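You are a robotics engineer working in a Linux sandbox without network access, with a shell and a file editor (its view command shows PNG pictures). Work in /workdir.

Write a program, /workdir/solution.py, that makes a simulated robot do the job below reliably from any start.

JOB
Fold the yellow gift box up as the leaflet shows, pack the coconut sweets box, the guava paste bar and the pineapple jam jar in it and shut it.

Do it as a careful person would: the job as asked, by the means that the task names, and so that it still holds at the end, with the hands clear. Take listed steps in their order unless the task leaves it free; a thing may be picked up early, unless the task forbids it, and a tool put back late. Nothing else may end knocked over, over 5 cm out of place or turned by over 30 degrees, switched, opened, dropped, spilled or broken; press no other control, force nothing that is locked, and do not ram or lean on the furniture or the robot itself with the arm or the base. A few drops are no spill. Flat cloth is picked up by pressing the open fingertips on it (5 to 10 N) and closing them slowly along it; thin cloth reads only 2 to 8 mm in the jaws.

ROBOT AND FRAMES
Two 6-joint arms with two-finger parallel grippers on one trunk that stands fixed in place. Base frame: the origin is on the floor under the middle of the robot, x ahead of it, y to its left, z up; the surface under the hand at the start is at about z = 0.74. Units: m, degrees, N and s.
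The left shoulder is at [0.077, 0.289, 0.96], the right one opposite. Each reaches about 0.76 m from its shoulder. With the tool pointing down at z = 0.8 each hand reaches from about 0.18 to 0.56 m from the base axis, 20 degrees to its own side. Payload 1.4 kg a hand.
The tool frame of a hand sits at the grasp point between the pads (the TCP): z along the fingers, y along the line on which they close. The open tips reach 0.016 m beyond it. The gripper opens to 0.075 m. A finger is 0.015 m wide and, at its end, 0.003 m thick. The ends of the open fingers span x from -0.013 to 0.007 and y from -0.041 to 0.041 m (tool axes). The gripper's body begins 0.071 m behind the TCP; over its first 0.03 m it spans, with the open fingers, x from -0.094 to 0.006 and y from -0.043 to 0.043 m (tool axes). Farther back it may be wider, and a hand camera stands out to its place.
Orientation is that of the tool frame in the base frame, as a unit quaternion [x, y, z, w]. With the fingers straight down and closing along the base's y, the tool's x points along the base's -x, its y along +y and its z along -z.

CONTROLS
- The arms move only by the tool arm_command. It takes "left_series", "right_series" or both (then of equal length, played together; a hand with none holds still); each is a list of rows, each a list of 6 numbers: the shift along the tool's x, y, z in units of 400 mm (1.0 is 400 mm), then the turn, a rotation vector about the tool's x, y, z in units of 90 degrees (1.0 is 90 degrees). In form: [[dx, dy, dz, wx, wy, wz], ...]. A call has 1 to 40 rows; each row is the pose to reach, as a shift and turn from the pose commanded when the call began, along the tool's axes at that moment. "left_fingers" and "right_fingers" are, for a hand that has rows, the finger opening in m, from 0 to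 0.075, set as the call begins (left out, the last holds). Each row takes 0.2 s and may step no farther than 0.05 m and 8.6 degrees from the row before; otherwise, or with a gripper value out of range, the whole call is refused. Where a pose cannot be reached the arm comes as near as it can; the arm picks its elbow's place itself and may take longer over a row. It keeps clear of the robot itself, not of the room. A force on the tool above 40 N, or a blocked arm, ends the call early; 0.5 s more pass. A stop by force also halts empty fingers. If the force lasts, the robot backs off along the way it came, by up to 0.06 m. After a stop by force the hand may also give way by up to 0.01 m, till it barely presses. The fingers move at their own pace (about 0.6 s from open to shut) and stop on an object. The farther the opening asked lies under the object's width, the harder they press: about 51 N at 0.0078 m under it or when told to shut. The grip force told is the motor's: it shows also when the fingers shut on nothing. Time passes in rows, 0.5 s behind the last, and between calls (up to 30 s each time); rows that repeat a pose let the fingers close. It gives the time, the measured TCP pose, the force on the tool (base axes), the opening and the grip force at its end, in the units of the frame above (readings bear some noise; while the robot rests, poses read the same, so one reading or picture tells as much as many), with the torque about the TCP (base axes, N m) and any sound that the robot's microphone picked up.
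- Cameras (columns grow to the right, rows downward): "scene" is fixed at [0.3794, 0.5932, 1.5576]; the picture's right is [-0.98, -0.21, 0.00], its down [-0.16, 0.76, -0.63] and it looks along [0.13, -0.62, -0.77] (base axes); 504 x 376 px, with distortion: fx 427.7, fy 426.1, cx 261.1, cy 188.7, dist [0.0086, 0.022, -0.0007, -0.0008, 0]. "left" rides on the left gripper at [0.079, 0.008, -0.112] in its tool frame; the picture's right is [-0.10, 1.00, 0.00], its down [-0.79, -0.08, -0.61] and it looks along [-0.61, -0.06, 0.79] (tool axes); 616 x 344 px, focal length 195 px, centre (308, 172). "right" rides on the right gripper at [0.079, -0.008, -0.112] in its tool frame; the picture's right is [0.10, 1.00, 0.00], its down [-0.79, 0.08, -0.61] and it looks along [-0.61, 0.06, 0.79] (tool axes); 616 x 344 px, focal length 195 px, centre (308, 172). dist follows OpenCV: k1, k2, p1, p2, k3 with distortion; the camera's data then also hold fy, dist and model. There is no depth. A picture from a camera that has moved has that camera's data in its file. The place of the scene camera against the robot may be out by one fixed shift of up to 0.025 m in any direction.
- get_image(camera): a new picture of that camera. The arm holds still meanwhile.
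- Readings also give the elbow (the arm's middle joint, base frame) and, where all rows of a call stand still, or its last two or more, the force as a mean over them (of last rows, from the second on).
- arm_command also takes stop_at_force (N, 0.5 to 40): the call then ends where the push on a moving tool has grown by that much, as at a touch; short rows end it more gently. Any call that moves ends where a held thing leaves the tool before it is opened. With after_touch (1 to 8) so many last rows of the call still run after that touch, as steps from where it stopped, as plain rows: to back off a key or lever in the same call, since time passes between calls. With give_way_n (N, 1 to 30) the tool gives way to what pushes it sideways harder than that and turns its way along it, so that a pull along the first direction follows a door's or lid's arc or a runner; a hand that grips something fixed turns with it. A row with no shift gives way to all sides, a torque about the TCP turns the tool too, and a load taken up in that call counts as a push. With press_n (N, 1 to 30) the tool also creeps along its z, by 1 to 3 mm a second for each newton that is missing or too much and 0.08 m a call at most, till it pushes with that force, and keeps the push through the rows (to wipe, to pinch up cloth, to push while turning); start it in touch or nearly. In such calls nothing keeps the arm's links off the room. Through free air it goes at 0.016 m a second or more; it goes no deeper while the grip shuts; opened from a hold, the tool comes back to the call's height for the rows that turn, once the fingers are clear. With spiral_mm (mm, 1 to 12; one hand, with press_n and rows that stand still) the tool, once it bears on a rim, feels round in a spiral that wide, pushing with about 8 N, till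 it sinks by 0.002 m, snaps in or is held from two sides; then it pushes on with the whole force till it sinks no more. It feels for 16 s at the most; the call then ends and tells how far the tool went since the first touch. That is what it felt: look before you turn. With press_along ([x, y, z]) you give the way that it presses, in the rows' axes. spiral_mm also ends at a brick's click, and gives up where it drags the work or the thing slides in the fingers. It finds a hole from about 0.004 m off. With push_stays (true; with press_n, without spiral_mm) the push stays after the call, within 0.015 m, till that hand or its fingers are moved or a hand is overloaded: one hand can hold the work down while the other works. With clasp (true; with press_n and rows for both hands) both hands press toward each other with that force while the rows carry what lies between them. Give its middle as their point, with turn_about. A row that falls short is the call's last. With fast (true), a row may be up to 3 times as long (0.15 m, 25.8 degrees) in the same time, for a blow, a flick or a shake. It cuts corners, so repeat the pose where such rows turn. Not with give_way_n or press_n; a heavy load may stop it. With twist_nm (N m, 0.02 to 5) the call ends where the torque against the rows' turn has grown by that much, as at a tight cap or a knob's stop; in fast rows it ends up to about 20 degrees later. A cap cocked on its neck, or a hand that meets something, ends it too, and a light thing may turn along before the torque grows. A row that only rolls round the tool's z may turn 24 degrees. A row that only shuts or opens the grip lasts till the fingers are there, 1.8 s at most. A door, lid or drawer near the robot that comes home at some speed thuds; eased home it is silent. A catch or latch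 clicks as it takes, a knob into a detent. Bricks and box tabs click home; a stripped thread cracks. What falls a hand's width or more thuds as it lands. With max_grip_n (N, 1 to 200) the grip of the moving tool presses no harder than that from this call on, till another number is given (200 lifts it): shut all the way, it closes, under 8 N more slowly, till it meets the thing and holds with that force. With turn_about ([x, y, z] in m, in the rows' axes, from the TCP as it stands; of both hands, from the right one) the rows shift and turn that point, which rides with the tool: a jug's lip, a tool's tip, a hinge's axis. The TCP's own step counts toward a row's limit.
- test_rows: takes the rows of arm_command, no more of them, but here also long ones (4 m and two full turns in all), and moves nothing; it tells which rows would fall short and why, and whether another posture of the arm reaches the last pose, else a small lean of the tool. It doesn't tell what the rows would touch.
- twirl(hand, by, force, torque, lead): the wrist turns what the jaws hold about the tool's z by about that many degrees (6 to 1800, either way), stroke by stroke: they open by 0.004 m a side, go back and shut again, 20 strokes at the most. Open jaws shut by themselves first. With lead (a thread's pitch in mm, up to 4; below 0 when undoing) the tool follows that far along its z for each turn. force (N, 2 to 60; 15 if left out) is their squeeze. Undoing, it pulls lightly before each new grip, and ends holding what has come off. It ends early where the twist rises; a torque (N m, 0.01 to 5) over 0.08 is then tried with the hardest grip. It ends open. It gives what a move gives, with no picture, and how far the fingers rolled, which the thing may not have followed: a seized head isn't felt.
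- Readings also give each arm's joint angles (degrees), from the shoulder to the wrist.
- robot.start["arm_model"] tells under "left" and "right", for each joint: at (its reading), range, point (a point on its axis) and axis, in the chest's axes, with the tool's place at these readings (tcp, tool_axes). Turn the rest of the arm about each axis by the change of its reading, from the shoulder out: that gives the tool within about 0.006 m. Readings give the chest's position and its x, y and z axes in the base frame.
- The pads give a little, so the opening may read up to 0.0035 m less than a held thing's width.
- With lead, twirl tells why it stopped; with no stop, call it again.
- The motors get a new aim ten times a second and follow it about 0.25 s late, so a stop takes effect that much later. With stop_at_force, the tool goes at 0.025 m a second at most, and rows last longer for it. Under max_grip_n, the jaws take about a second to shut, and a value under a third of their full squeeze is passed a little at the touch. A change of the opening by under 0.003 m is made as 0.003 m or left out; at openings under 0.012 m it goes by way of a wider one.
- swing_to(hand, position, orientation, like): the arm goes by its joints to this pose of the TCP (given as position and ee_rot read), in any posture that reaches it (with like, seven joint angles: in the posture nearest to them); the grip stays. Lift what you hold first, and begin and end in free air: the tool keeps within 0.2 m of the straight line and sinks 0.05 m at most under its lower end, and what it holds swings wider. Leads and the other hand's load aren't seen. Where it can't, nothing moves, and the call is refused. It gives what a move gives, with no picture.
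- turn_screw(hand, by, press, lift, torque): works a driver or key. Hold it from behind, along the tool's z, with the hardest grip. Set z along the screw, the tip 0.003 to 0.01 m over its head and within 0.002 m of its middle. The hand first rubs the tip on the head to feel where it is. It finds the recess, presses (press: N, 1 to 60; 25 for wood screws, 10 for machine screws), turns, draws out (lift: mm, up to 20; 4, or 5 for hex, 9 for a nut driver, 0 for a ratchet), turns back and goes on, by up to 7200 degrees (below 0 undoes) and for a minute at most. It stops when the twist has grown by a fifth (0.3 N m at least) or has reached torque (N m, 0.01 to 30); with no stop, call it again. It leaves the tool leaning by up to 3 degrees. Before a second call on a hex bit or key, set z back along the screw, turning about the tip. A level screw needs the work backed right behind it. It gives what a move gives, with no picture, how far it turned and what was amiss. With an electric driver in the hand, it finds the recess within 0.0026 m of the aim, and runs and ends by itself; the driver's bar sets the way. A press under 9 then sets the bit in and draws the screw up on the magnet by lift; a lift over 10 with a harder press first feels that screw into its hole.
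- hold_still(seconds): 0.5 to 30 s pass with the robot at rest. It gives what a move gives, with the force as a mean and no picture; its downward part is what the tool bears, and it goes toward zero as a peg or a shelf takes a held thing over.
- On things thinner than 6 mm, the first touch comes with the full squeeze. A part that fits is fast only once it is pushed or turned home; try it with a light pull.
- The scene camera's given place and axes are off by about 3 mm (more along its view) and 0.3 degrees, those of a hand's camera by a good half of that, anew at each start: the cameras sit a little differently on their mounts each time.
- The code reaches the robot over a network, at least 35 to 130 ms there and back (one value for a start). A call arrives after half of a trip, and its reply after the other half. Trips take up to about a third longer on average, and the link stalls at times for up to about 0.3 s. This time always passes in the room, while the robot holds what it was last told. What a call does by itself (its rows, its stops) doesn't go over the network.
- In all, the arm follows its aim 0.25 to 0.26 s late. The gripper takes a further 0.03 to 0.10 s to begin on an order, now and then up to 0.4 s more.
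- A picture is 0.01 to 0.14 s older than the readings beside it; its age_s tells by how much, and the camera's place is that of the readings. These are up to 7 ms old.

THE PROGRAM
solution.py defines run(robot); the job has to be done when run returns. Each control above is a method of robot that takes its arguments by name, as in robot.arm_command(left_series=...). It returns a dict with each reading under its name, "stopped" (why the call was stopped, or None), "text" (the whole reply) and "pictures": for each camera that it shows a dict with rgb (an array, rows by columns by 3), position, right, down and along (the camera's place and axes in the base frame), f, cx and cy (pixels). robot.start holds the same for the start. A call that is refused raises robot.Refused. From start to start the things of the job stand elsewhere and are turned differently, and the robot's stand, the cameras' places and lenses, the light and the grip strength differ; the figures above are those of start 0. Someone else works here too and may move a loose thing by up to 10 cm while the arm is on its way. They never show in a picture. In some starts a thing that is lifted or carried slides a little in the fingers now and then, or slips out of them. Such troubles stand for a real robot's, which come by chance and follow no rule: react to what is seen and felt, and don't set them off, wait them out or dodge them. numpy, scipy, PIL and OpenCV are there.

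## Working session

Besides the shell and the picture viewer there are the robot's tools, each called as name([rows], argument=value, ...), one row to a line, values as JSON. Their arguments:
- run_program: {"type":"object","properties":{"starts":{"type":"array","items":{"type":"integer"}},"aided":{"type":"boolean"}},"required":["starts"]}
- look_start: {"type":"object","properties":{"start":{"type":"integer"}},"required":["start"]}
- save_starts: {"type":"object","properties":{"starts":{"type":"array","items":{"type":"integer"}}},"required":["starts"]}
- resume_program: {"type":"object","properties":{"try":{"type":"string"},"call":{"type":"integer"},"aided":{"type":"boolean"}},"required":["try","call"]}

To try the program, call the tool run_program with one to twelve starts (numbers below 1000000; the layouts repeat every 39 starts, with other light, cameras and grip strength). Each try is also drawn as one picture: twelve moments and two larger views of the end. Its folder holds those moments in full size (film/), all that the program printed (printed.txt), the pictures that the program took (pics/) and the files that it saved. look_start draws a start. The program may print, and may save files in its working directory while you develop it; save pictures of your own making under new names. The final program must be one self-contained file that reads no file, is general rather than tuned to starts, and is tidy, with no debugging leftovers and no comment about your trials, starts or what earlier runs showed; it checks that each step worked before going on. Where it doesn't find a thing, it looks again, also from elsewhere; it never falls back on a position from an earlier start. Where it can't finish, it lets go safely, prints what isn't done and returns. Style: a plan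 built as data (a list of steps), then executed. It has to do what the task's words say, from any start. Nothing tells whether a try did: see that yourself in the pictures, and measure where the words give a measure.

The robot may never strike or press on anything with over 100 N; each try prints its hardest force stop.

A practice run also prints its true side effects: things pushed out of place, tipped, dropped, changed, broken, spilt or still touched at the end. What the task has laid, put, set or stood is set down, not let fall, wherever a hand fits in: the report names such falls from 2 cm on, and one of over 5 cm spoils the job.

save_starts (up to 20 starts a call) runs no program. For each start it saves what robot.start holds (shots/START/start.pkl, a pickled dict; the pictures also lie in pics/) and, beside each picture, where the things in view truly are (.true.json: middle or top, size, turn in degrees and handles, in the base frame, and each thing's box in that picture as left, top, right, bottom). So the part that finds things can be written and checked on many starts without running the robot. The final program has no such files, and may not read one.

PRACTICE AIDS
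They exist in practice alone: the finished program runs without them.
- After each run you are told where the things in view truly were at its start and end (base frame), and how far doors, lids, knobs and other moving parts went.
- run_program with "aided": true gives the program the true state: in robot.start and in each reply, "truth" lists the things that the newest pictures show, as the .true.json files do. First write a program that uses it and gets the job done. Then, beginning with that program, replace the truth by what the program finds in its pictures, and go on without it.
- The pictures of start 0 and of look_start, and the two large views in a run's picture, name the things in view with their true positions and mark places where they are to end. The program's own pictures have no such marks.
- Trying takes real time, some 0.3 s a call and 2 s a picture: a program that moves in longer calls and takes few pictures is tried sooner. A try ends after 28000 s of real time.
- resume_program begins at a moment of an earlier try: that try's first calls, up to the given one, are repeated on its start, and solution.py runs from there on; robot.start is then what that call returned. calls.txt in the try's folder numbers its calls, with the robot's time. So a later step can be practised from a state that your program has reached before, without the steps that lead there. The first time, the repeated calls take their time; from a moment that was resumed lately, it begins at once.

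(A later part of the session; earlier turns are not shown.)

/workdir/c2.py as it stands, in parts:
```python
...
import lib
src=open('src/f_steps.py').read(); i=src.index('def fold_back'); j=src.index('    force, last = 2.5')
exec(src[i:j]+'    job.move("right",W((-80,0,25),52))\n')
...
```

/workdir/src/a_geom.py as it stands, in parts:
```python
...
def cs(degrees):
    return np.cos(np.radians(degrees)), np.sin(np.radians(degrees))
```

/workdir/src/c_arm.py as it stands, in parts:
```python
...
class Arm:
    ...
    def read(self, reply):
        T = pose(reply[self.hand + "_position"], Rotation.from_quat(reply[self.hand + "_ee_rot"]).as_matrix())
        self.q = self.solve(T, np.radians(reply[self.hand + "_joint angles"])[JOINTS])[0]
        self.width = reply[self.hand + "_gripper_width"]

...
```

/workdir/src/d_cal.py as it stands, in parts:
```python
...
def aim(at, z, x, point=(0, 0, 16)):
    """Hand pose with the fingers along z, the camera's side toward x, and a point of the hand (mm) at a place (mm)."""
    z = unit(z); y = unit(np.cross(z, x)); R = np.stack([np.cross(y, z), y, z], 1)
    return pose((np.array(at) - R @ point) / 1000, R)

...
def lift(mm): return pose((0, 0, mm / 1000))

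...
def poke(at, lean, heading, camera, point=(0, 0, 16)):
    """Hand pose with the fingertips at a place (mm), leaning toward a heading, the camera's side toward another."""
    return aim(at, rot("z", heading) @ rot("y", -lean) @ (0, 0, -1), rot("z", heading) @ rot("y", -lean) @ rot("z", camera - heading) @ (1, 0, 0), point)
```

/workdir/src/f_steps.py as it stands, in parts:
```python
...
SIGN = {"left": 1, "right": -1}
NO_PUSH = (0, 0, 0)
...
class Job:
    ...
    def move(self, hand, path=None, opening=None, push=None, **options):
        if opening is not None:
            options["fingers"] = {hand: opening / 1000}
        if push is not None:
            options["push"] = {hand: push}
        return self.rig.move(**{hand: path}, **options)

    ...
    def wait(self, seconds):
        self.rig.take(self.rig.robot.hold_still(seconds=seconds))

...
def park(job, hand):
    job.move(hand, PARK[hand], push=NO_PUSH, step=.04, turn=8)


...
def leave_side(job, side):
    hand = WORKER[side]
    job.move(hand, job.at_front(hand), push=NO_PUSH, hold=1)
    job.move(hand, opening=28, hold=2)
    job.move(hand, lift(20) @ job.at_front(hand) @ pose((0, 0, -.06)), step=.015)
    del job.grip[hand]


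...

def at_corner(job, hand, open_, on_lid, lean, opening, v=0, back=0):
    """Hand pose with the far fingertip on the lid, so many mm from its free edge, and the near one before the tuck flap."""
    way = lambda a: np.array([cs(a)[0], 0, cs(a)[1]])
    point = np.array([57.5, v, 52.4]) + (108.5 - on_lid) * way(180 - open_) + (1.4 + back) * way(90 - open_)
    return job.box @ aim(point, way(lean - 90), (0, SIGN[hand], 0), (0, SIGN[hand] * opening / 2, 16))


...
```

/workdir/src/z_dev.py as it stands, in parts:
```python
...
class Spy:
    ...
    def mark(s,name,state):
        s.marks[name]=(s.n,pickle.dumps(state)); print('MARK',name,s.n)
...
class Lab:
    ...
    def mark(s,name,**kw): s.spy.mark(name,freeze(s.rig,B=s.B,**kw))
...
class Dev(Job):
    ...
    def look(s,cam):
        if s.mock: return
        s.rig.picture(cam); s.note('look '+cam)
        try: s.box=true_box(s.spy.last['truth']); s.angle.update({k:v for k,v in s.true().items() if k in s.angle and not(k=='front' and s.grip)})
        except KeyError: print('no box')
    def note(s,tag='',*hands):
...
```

```bash
cd /workdir && python3 - <<'E'
s=open('src/f_steps.py').read()
a=s.index('def at_corner'); b=s.index('GOODS = ')
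s=s[:a]+'''def at_corner(job, hand, lid, tuck, opening=None, lean=None, on_lid=22, on_tuck=28, off=1.4, v=25):
    """Hand pose and opening with one fingertip on the lid and the other on the tuck flap, at given angles of these."""
    way = lambda a: np.array([cs(a)[0], 0, cs(a)[1]])
    corner = np.array([57.5, SIGN[hand] * v, 52.4]) + 108.5 * way(90 + lid)
    far = corner - on_lid * way(90 + lid) + off * way(lid)
    span = far - (corner + on_tuck * way(90 + lid + tuck) + 1.4 * way(lid + tuck))
    opening = norm(span) if opening is None else opening
    lean = np.degrees(np.arctan2(span[2], span[0])) if lean is None else lean
    return job.box @ aim(far, way(lean - 90), (0, SIGN[hand], 0), (0, SIGN[hand] * opening / 2, 16)), opening


def close_lid(job, hand, rest=69):
    at = lambda *a, **k: at_corner(job, hand, *a, **k)
    T = at(2, rest, 75, 16, off=12)[0]
    job.move(hand, [lift(50) @ T, T], opening=75, hold=1)
    job.note("over", hand)
    job.move(hand, [at(a, rest, 75, lean)[0] for a, lean in ((12, 12), (25, 8), (37, 3), (48, -4))], step=.012, hold=2, push=job.box[:3, :3] @ (-.8, 0, -.8))
    job.note("down", hand)
    job.mark("lid_down")
    T, opening = at(48, rest)
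    job.move(hand, at(48, rest, 58, -4)[0], opening=58, step=.004, max_grip_n=20)
    for lid, tuck in ((48, rest), (50, 85), (53, 97), (57, 106), (63, 106), (68, 106), (73, 106)):
        T, opening = at(lid, tuck)
        job.move(hand, T, opening=opening, step=.006, hold=1, push=(0, 0, -1.8))
        job.note((lid, tuck, round(opening)), hand)
    job.mark("entered")
    job.move(hand, at(75, 100, 62, 25)[0], opening=62, hold=1)
    job.note("open", hand)
    job.move(hand, at(90, 100, 62, 0)[0], step=.006, hold=1, push=(0, 0, -4))
    job.note("shut", hand)
    job.move(hand, lift(70) @ at(90, 100, 62, 0)[0], push=NO_PUSH)
    job.note("left", hand)


'''+s[b:]
open('src/f_steps.py','w').write(s)
E
cat > e31.py <<'E'
def run(robot):
    with Dev(robot,'057_start7','tuck') as J:
        park(J,'right'); leave_side(J,'L'); J.look('left'); J.mark('free')
        J.move('left',J.box@poke((-50,70,230),20,0,90)); J.look('left')
        close_lid(J,'left'); J.look('left'); J.wait(20); J.note('later'); J.mark('shut')
E
./t e31.py
```

```text
resume 057_start7 298
dry ok
```

```bash
cd /workdir; ls; wc -l src/*.py
```

```text
__pycache__
a1.py
a10.py
a2.py
a3.py
a4.py
a5.py
a6.py
a7.py
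a8.py
a9.py
ang.py
b1.py
b2.py
b3.py
b4.py
b5.py
b6.py
b7.py
b8.py
b9.py
blank.py
c1.py
c2.py
c3.py
c4.py
c5.py
c6.py
c7.py
c8.py
calib.pkl
chk.py
d1.py
d2.py
dev.py
dry.py
e1.py
e10.py
e11.py
e12.py
e13.py
e14.py
e15.py
e16.py
e17.py
e18.py
e19.py
e2.py
e20.py
e21.py
e22.py
e23.py
e24.py
e25.py
e26.py
e27.py
e28.py
e29.py
e3.py
e30.py
e31.py
e4.py
e5.py
e6.py
e7.py
e8.py
e9.py
flat.py
geo.py
goods.pkl
kin.py
leaf.py
lib.py
mk
model.py
pics
pics.py
plan.py
pr
runs
shots
solution.py
src
start0
t
top.py
v
   65 src/a_geom.py
   68 src/b_model.py
  171 src/c_arm.py
   76 src/d_cal.py
  400 src/f_steps.py
  100 src/z_dev.py
  880 total
```

```bash
cd /workdir; cat src/f_steps.py
```

```text
# ---------------------------------------------------------------- steps

SIDES = {"L": 1, "R": -1}
WORKER = {"L": "left", "R": "right"}
OTHER = {"left": "right", "right": "left"}
SIGN = {"left": 1, "right": -1}
NO_PUSH = (0, 0, 0)
BACK_PLACE = place(378, 255, -90)
PARK = {"left": tool((330, 330, 930), 15, -20), "right": tool((330, -230, 930), 15, 20)}


class Job:
    def __init__(self, robot):
        self.rig = Rig(robot)
        self.box = None
        self.angle = {}
        self.grip = {}

    def move(self, hand, path=None, opening=None, push=None, **options):
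        if opening is not None:
            options["fingers"] = {hand: opening / 1000}
        if push is not None:
            options["push"] = {hand: push}
        return self.rig.move(**{hand: path}, **options)

    def crease(self, name):
        return self.box @ hinge(name, self.angle)

    def wait(self, seconds):
        self.rig.take(self.rig.robot.hold_still(seconds=seconds))

    def at_front(self, hand, angle=None, out=22, box=None):
        """Pose of the hand that holds the front wall."""
        if isinstance(self.grip[hand], np.ndarray):
            return (self.box if box is None else box) @ self.grip[hand]
        angle = self.angle["front"] if angle is None else angle
        return (self.box if box is None else box) @ hinge("front") @ jaws(angle, out, *self.grip[hand])


def hold_tray(job, hand, goal):
    s = SIGN[hand]
    job.grip[hand] = hinge("front") @ jaws(89, 31, -s * 58, s * -30, -s)
    T = job.at_front(hand)
    job.move(hand, [lift(25) @ T @ pose((0, 0, -.06)), T @ pose((0, 0, -.04))], opening=22, hold=2)
    job.move(hand, T, step=.012, hold=1)
    job.move(hand, opening=0, hold=4, max_grip_n=40)
    job.note("pinch", hand)
    carry(job, hand, goal)
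    job.move(hand, job.at_front(hand), push=(0, 0, -8), hold=1)


def take_front(job, hand, v, lean, camera):
    job.grip[hand] = (-v, lean, camera)
    T = job.at_front(hand)
    job.move(hand, [lift(25) @ T @ pose((0, 0, -.06)), T @ pose((0, 0, -.045))], opening=30, hold=1)
    job.move(hand, T, step=.012, hold=1)
    job.move(hand, opening=0, hold=4, max_grip_n=40)
    job.note("pinch", hand)


def leave_front(job, hand):
    job.move(hand, job.at_front(hand), push=NO_PUSH, hold=1)
    job.move(hand, opening=22, hold=2)
    T = job.at_front(hand)
    job.move(hand, [T @ pose((0, 0, -.045)), lift(25) @ T @ pose((0, 0, -.06))], step=.015)
    del job.grip[hand]


def carry(job, hand, goal):
    job.move(hand, [job.at_front(hand, box=between(job.box, goal, s)) for s in (.25, .5, .75, 1)], push=NO_PUSH, hold=1)
    job.box = goal


def park(job, hand):
    job.move(hand, PARK[hand], push=NO_PUSH, step=.04, turn=8)


def fold_back(job):
    carry(job, "left", BACK_PLACE)
    a = job.angle["front"]
    W = lambda p, lean=55: job.crease("back") @ poke(p, lean, 180, -90)
    job.rig.move(left=lift(42) @ job.at_front("left", a - 19), right=W((230, 0, 70)), fingers={"right": 0})
    job.move("right", W((218, 0, 14)), hold=1)
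    job.move("right", W((190, 0, 6)), step=.012, hold=1)
    job.move("left", job.at_front("left", a - 6), step=.01)
    leave_front(job, "left")
    D = lambda z, lean=40: job.box @ poke((-20, 0, z), lean, 0, -90)
    job.move("left", D(85), opening=0)
    job.move("left", D(25), hold=1)
    job.move("left", D(3), step=.008)
    job.move("left", [D(3)] * 2, push=(0, 0, -12))
    job.look("right")
    edge = [polar(200, t) + (-16, 0, -19) for t in (15, 30)]
    job.move("right", [W(p) for p in edge + [polar(175, 45), polar(173, 60)]] + [W(polar(171, t), 65) for t in (75, 90, 100)], step=.02, hold=2)
    job.move("right", [W(polar(173, t), 65) for t in (85, 70, 55)] + [W(polar(190, 40), 65), W(polar(170, 22), 72), W(polar(68, 38, 0, 10), 70)], step=.02)
    def bend(t, force):
        job.move("right", W(polar(68, t, 0, 3), np.clip(190 - t, 56, 70)), push=job.crease("back")[:3, :3] @ polar(0, t, 0, -force), step=.008)
    for t in (60, 80, 100, 120, 138):
        bend(t, min(2.3, t / 45))
    job.note("135", *HANDS)
    job.move("left", D(3), push=NO_PUSH)
    away = D(3) @ pose((0, 0, -.065))
    job.move("left", [away, job.box @ poke((-120, 0, 62), 33, 0, -90), job.box @ poke((-175, 0, 75), 18, 0, -90)], step=.015)
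    job.note("left gone", "right")
    force, last = 2.5, polar(68, 158, 0, 3)
    for _ in range(6):
        tip = apply(inv(job.crease("back")) @ job.rig.arm["right"].pose(), TIP) * 1000
        if tip[2] < last[2] + 2:
            break
        height = max(tip[2] - 14, last[2])
        run = np.sqrt(68 ** 2 - height ** 2) - np.sqrt(68 ** 2 - tip[2] ** 2)
        job.move("right", W((tip[0] - .7 * run, 0, height), 52), push=(0, 0, -force), step=.006, hold=1)
        job.note(force, "right")
        force += .6
    job.wait(15)
    job.note("dwelt", "right")
    tip = apply(inv(job.crease("back")) @ job.rig.arm["right"].pose(), TIP) * 1000
    job.box = job.box @ pose(((tip - last)[0] / 1000, 0, 0))
    job.move("right", [W(polar(68, t, 0, 8), 60) for t in (140, 120, 100, 70)], push=NO_PUSH, step=.025)
    job.angle["back"] = 88
    job.move("right", [W((70, 0, 70), 60), W((130, 0, 130), 45)])
    job.look("left")


def bend_front(job, hand, angle, force=1):
    start, job.angle["front"] = job.angle["front"], angle
    job.move(hand, [job.at_front(hand, a) for a in np.linspace(start, angle, 5)[1:]], push=(0, 0, -force), hold=1)


def hold_for(job, hand, goal):
    """Take the front wall near its end on the hand's own side, and bring the box to a place."""
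    s = SIGN[hand]
    take_front(job, hand, s * 58, s * -30, -s)
    bend_front(job, hand, 88)
    carry(job, hand, goal)
    job.move(hand, job.at_front(hand), push=(0, 0, -3), hold=1)


def turn_back(job):
    take_front(job, "left", -20, 0, 1)
    park(job, "right")
    bend_front(job, "left", 118, 2)
    job.note("bent", "left")
    job.wait(20)
    bend_front(job, "left", 80)
    carry(job, "left", place(440, 190, -12))


def let_go(job, hand):
    bend_front(job, hand, 70, 0)
    leave_front(job, hand)
    park(job, hand)
    job.look("scene")


def fold_ear(job, name):
    """Sweep an ear round with the fingertips, far enough that it stays square."""
    side, end = name[-1], 1 if name[0] == "b" else -1
    hand, s = WORKER[side], SIDES[side]
    wall = hinge(PANELS[name][0]) @ pose(R=rot("y", -job.angle[PANELS[name][0]]))
    first, last = ((53, 78, 135), (52, 55, 105)) if end > 0 else ((44, 95, 100), (42, 105, 100))
    def at(t, r=36, off=4., height=22):
        c, n = cs(t)
        point = np.array([height, end * s * (95 + r * c + off * n), r * n - off * c])
        lean, heading, camera = (np.interp(t, (30, 130), pair) for pair in zip(first, last))
        return job.box @ poke(apply(wall, point / 1000) * 1000, lean, -s * heading, s * camera)
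    job.move(hand, [lift(70) @ at(0, 85, 28), at(0, 75, 28, 32)], opening=0, hold=1)
    job.move(hand, [at(0, 40, 28), at(0, 39, 10)] + [at(t) for t in range(10, 161, 15)], step=.012, hold=1)
    job.note("bent", *HANDS)
    job.wait(5)
    job.move(hand, [at(t) for t in (140, 120, 100, 80)] + [at(80, 36, 25), lift(50) @ at(80, 36, 50)], step=.015)
    job.note("rest")


def at_side(job, side, point, out, opening=0, u=-15, front=24):
    """Hand pose at a side wall: the inner fingertip at a point (mm outward of the crease, and up), leaning outward."""
    s = SIDES[side]
    R = rot("x", -s * out) @ rot("y", -front)
    return job.box @ aim((u, s * (98.2 + point[0]), point[1]), R @ (0, 0, -1), R @ (-1, 0, 0), (0, -s * opening / 2, 16))


def inner_face(outer, rolled, r=30, off=1.5):
    """Point on the inner half of a side wall, as the outer half rises and the inner one rolls over."""
    way = lambda a: np.array(cs(a))
    return (0, 1.4) + 51.1 * way(outer) + 6.9 * way(outer + rolled / 2) + r * way(outer + rolled) + off * way(outer + rolled - 90)


def nudge(job, side):
    hand, s = WORKER[side], SIDES[side]
    at = lambda u, v=108, z=110: job.box @ poke((u, s * v, z), 50, -s * 80, s * 130)
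    job.move(hand, [at(40, 175), at(105, 160), at(105)], opening=0, hold=1)
    job.move(hand, at(45), step=.012, hold=1)
    job.move(hand, [at(85), at(90, 175)], step=.012)


def raise_side(job, side):
    hand, s = WORKER[side], SIDES[side]
    holder = OTHER[hand]
    at = lambda point, opening=0: at_side(job, side, point, 45, opening)
    edge = job.box @ pose((0, -s * .2, 0))
    raised = lift(6) @ edge @ pose(R=rot("x", s * 7)) @ inv(edge) @ job.box
    job.rig.move(**{holder: job.at_front(holder, job.rest - 10, box=raised), hand: at((135, 70))}, fingers={hand: 0}, push={holder: NO_PUSH})
    job.move(hand, at((125, 12)), hold=1)
    job.note("lifted", *HANDS)
    job.move(hand, at((92, 6)), step=.012, hold=1)
    job.move(holder, job.at_front(holder), step=.01, push=(0, 0, -3), hold=1)
    job.move(hand, [at(108 * np.array(cs(a)) - (15, 18)) for a in (20, 35)] + [at(inner_face(45, 12, off=3.5)), at(inner_face(60, 12, 24, 3.5))], step=.015)
    job.look(hand)


def roll_side(job, side):
    hand, s = WORKER[side], SIDES[side]
    for outer, rolled, opening, force in ((75, 10, 12, 1.5), (90, 15, 24, 2), (90, 40, 36, 2.5), (90, 65, 46, 3)):
        c, n = cs(outer + rolled - 90)
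        job.move(hand, at_side(job, side, inner_face(outer, rolled, 24, 2), 45, opening), opening=opening, step=.012,
                 push=job.box[:3, :3] @ (0, -s * force * c, -force * n))
    for rolled, r, low, force in ((90, 24, 22, 4), (110, 25, 20, 5), (125, 27, 17, 6), (140, 29, 15, 6), (155, 32, 14, 7)):
        tip = inner_face(90, rolled, r)
        span = np.array([2.5, low]) - tip
        out = min(45, np.degrees(np.arctan2(-span[1], span[0])))
        job.move(hand, at_side(job, side, tip, out, norm(span)), opening=norm(span), push=(0, 0, -force), step=.008, max_grip_n=25, hold=1)
        job.note(rolled, hand)
    T = at_side(job, side, (-3.5, 16), 0)
    job.move(hand, T, push=(0, 0, -8), hold=1)
    job.move(hand, opening=0, hold=5, max_grip_n=40)
    job.note("shut", *HANDS)
    job.grip[hand] = inv(job.box) @ T


def take_side(job, side, u=-15, front=24, z=22):
    hand = WORKER[side]
    T = at_side(job, side, (-3.5, z), 0, u=u, front=front)
    job.move(hand, [lift(70) @ T @ pose((0, 0, -.04)), lift(32) @ T @ pose((0, 0, -.01))], opening=30, hold=1)
    job.move(hand, T, step=.012, hold=1)
    job.move(hand, opening=0, hold=4, max_grip_n=40)
    job.grip[hand] = inv(job.box) @ T


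def leave_side(job, side):
    hand = WORKER[side]
    job.move(hand, job.at_front(hand), push=NO_PUSH, hold=1)
    job.move(hand, opening=28, hold=2)
    job.move(hand, lift(20) @ job.at_front(hand) @ pose((0, 0, -.06)), step=.015)
    del job.grip[hand]


def fold_tuck(job, hand="right", v=28, slant=28, most=172, first=15):
    s = SIGN[hand]
    def at(angle, tilt=None, gap=0, r=34):
        return job.crease("tuck") @ jaws(angle, r, s * v, s * slant, s, tilt=tilt) @ pose((0, -s * (gap + 3 * bool(gap)) / 2000, 0))
    back = job.box[:3, 0]
    job.move(hand, job.at_front(hand), push=NO_PUSH, hold=1)
    job.move(hand, opening=30, hold=1)
    del job.grip[hand]
    job.angle["lid"] = 3
    job.move(hand, at(5, first), step=.012, hold=1)
    job.move(hand, opening=0, hold=4, max_grip_n=40)
    job.note("pinch", hand)
    job.move(hand, [at(a) for a in (20, 40)], push=back * 1.8, hold=1)
    job.note("40", hand)
    job.move(hand, [at(a) for a in (60, 75, 88)], push=back * 2.2, hold=2)
    job.note("bent", hand)
    job.mark("square")
    crease = job.crease("tuck")
    def press(angle, tilt, gap, force):
        job.move(hand, at(angle, tilt, gap, 29), opening=gap, push=crease[:3, :3] @ polar(0, angle + 4, 0, -force), step=.008, hold=1)
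        x, _, z = apply(inv(crease) @ job.rig.arm[hand].pose(), (0, s * job.rig.arm[hand].width / 2, .016))
        job.note((angle, round(np.degrees(np.arctan2(z, x)) % 360), round(np.hypot(x, z) * 1000), force), hand)
    for row in ((92, 84, 8, 5), (96, 70, 20, 5.5), (100, 55, 30, 6), (108, 42, 36, 6.3), (122, 44, 36, 6.8), (136, 52, 36, 7.3), (150, 62, 36, 7.8), (164, 72, 36, 8.2), (176, 78, 36, 8.6)):
        press(*row)
    job.wait(8)
    job.move(hand, [at(a, 70, 36, 40) for a in (150, 125, 100)], push=NO_PUSH)
    job.move(hand, lift(20) @ at(90, 70, 36, 70), step=.015)
    job.angle["tuck"] = 95
    job.note("rest")


def at_lid(job, hand, v=48, slant=20, depth=-8):
    s = SIGN[hand]
    return hinge("tuck", job.angle) @ jaws(0, depth, s * v, s * slant, s)


def over_lid(job, hand):
    s = SIGN[hand]
    at = lambda out, tilt, up=0: job.crease("tuck") @ jaws(0, out, s * 48, s * 20, s, up, tilt)
    return [at(25, 8, -4), at(62, 18, -6), at(70, 25, 30)]


def hold_lid(job, hand, goal):
    job.angle["lid"] = 10
    job.grip[hand] = at_lid(job, hand)
    T = job.at_front(hand)
    job.move(hand, over_lid(job, hand)[::-1], opening=66, hold=2)
    job.move(hand, T, step=.015, hold=1)
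    job.move(hand, opening=0, hold=4, max_grip_n=50)
    job.note("pinch", hand)
    carry(job, hand, goal)
    job.move(hand, job.at_front(hand), push=job.crease("tuck")[:3, 0] * -8, hold=1)


def leave_lid(job, hand):
    T = job.at_front(hand)
    job.move(hand, T, push=NO_PUSH, hold=1)
    job.move(hand, opening=66, hold=2)
    job.move(hand, over_lid(job, hand), step=.015)
    del job.grip[hand]


def fold_wing(job, side, first=(60, 85, 100), last=(62, 55, 70), most=155):
    hand, s = WORKER[side], SIDES[side]
    lid = job.crease("lid") @ pose(R=rot("y", -job.angle["lid"]))
    def at(t, r=30, off=4., height=62):
        c, n = cs(t)
        point = np.array([height, s * (87.3 + r * c + off * n), r * n - off * c])
        lean, heading, camera = (np.interp(t, (30, 130), pair) for pair in zip(first, last))
        return job.box @ poke(apply(inv(job.box) @ lid, point / 1000) * 1000, lean, -s * heading, s * camera)
    job.move(hand, [lift(30) @ at(0, 90, 0), at(0, 75, 28)], opening=0, hold=1)
    job.move(hand, [at(0, 32, 28), at(0, 31, 10)], step=.012, hold=1)
    for part in np.array_split(np.linspace(10, most, 12), 4):
        c, n = cs(part[-1])
        job.move(hand, [at(t) for t in part], step=.012, push=lid[:3, :3] @ (0, -s * n, c) * (1.5 + part[-1] / 80))
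        job.note(int(part[-1]), *HANDS)
    job.wait(5)
    job.move(hand, [at(t) for t in (135, 115, 95, 75)] + [at(75, 30, 25), lift(30) @ at(75, 30, 60)], step=.015, push=NO_PUSH)
    job.note("rest")


def at_corner(job, hand, lid, tuck, opening=None, lean=None, on_lid=22, on_tuck=28, off=1.4, v=25):
    """Hand pose and opening with one fingertip on the lid and the other on the tuck flap, at given angles of these."""
    way = lambda a: np.array([cs(a)[0], 0, cs(a)[1]])
    corner = np.array([57.5, SIGN[hand] * v, 52.4]) + 108.5 * way(90 + lid)
    far = corner - on_lid * way(90 + lid) + off * way(lid)
    span = far - (corner + on_tuck * way(90 + lid + tuck) + 1.4 * way(lid + tuck))
    opening = norm(span) if opening is None else opening
    lean = np.degrees(np.arctan2(span[2], span[0])) if lean is None else lean
    return job.box @ aim(far, way(lean - 90), (0, SIGN[hand], 0), (0, SIGN[hand] * opening / 2, 16)), opening


def close_lid(job, hand, rest=69):
    at = lambda *a, **k: at_corner(job, hand, *a, **k)
    T = at(2, rest, 75, 16, off=12)[0]
    job.move(hand, [lift(50) @ T, T], opening=75, hold=1)
    job.note("over", hand)
    job.move(hand, [at(a, rest, 75, lean)[0] for a, lean in ((12, 12), (25, 8), (37, 3), (48, -4))], step=.012, hold=2, push=job.box[:3, :3] @ (-.8, 0, -.8))
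    job.note("down", hand)
    job.mark("lid_down")
    T, opening = at(48, rest)
    job.move(hand, at(48, rest, 58, -4)[0], opening=58, step=.004, max_grip_n=20)
    for lid, tuck in ((48, rest), (50, 85), (53, 97), (57, 106), (63, 106), (68, 106), (73, 106)):
        T, opening = at(lid, tuck)
        job.move(hand, T, opening=opening, step=.006, hold=1, push=(0, 0, -1.8))
        job.note((lid, tuck, round(opening)), hand)
    job.mark("entered")
    job.move(hand, at(75, 100, 62, 25)[0], opening=62, hold=1)
    job.note("open", hand)
    job.move(hand, at(90, 100, 62, 0)[0], step=.006, hold=1, push=(0, 0, -4))
    job.note("shut", hand)
    job.move(hand, lift(70) @ at(90, 100, 62, 0)[0], push=NO_PUSH)
    job.note("left", hand)


GOODS = {"coconut sweets box": dict(width=42, height=30, depth=13, v=51, grip=5),
         "guava paste bar": dict(width=36, height=24, depth=13, v=-51, grip=5),
         "pineapple jam jar": dict(width=43, height=39, depth=18, v=-1.5, grip=10)}
PACK_LEAN = 32


def pack(job, name):
    good, hand = GOODS[name], "right"
    arm = job.rig.arm[hand]
    held = lambda item, tilt=0: item @ pose((0, 0, (good["height"] - good["depth"]) / 1000)) @ pose(R=rot("x", tilt)) @ poke((1, 0, 0), PACK_LEAN, 0, 180)
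    item = job.find(name)
    options = [held(item @ pose(R=rot("z", turn)), tilt * np.sign(item[0, 1]) * cs(turn)[0]) for tilt in range(0, 25, 4) for turn in (180, 0)]
    for T in options:
        solved = [arm.solve(lift(z) @ T, arm.q0) for z in (0, 90)]
        if all(ok and np.degrees(q[2]) > 22 and np.all(np.abs(q - arm.limits.mean(1)) < np.diff(arm.limits)[:, 0] / 2 - .1) for q, ok in solved):
            break
    print(name, np.round(T[:3, 2], 2))
    job.move(hand, [lift(90) @ T, lift(45) @ T], opening=72, hold=1)
    job.move(hand, T, step=.012, hold=1)
    job.move(hand, opening=0, hold=8, max_grip_n=good["grip"])
    job.note("grip", hand)
    S = held(job.box @ pose((-.003, good["v"] / 1000, CARD)))
    job.move(hand, [lift(90) @ T, pose(job.box[:3, :3] @ (-.03, 0, .1)) @ S, lift(60) @ S], hold=2)
    job.note("over", hand)
    job.move(hand, S, step=.01, hold=2)
    job.note("down", hand)
    job.move(hand, opening=good["width"] + 6, hold=2)
    job.move(hand, [lift(30) @ S, pose(job.box[:3, :3] @ (-.03, 0, .08)) @ S], step=.015)


def press_side(job, side):
    hand = WORKER[side]
    at = lambda z: job.box @ poke((-12, SIDES[side] * 94, z), 30, 60 * -SIDES[side], 150 * SIDES[side])
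    job.move(hand, at(80), opening=0, hold=2)
    job.move(hand, at(54), step=.008, hold=1)
    for force in (6, 12):
        job.move(hand, [at(52)] * 2, push=(0, 0, -force), hold=1)
        job.note(force, hand)
    job.move(hand, at(85), push=NO_PUSH)
```

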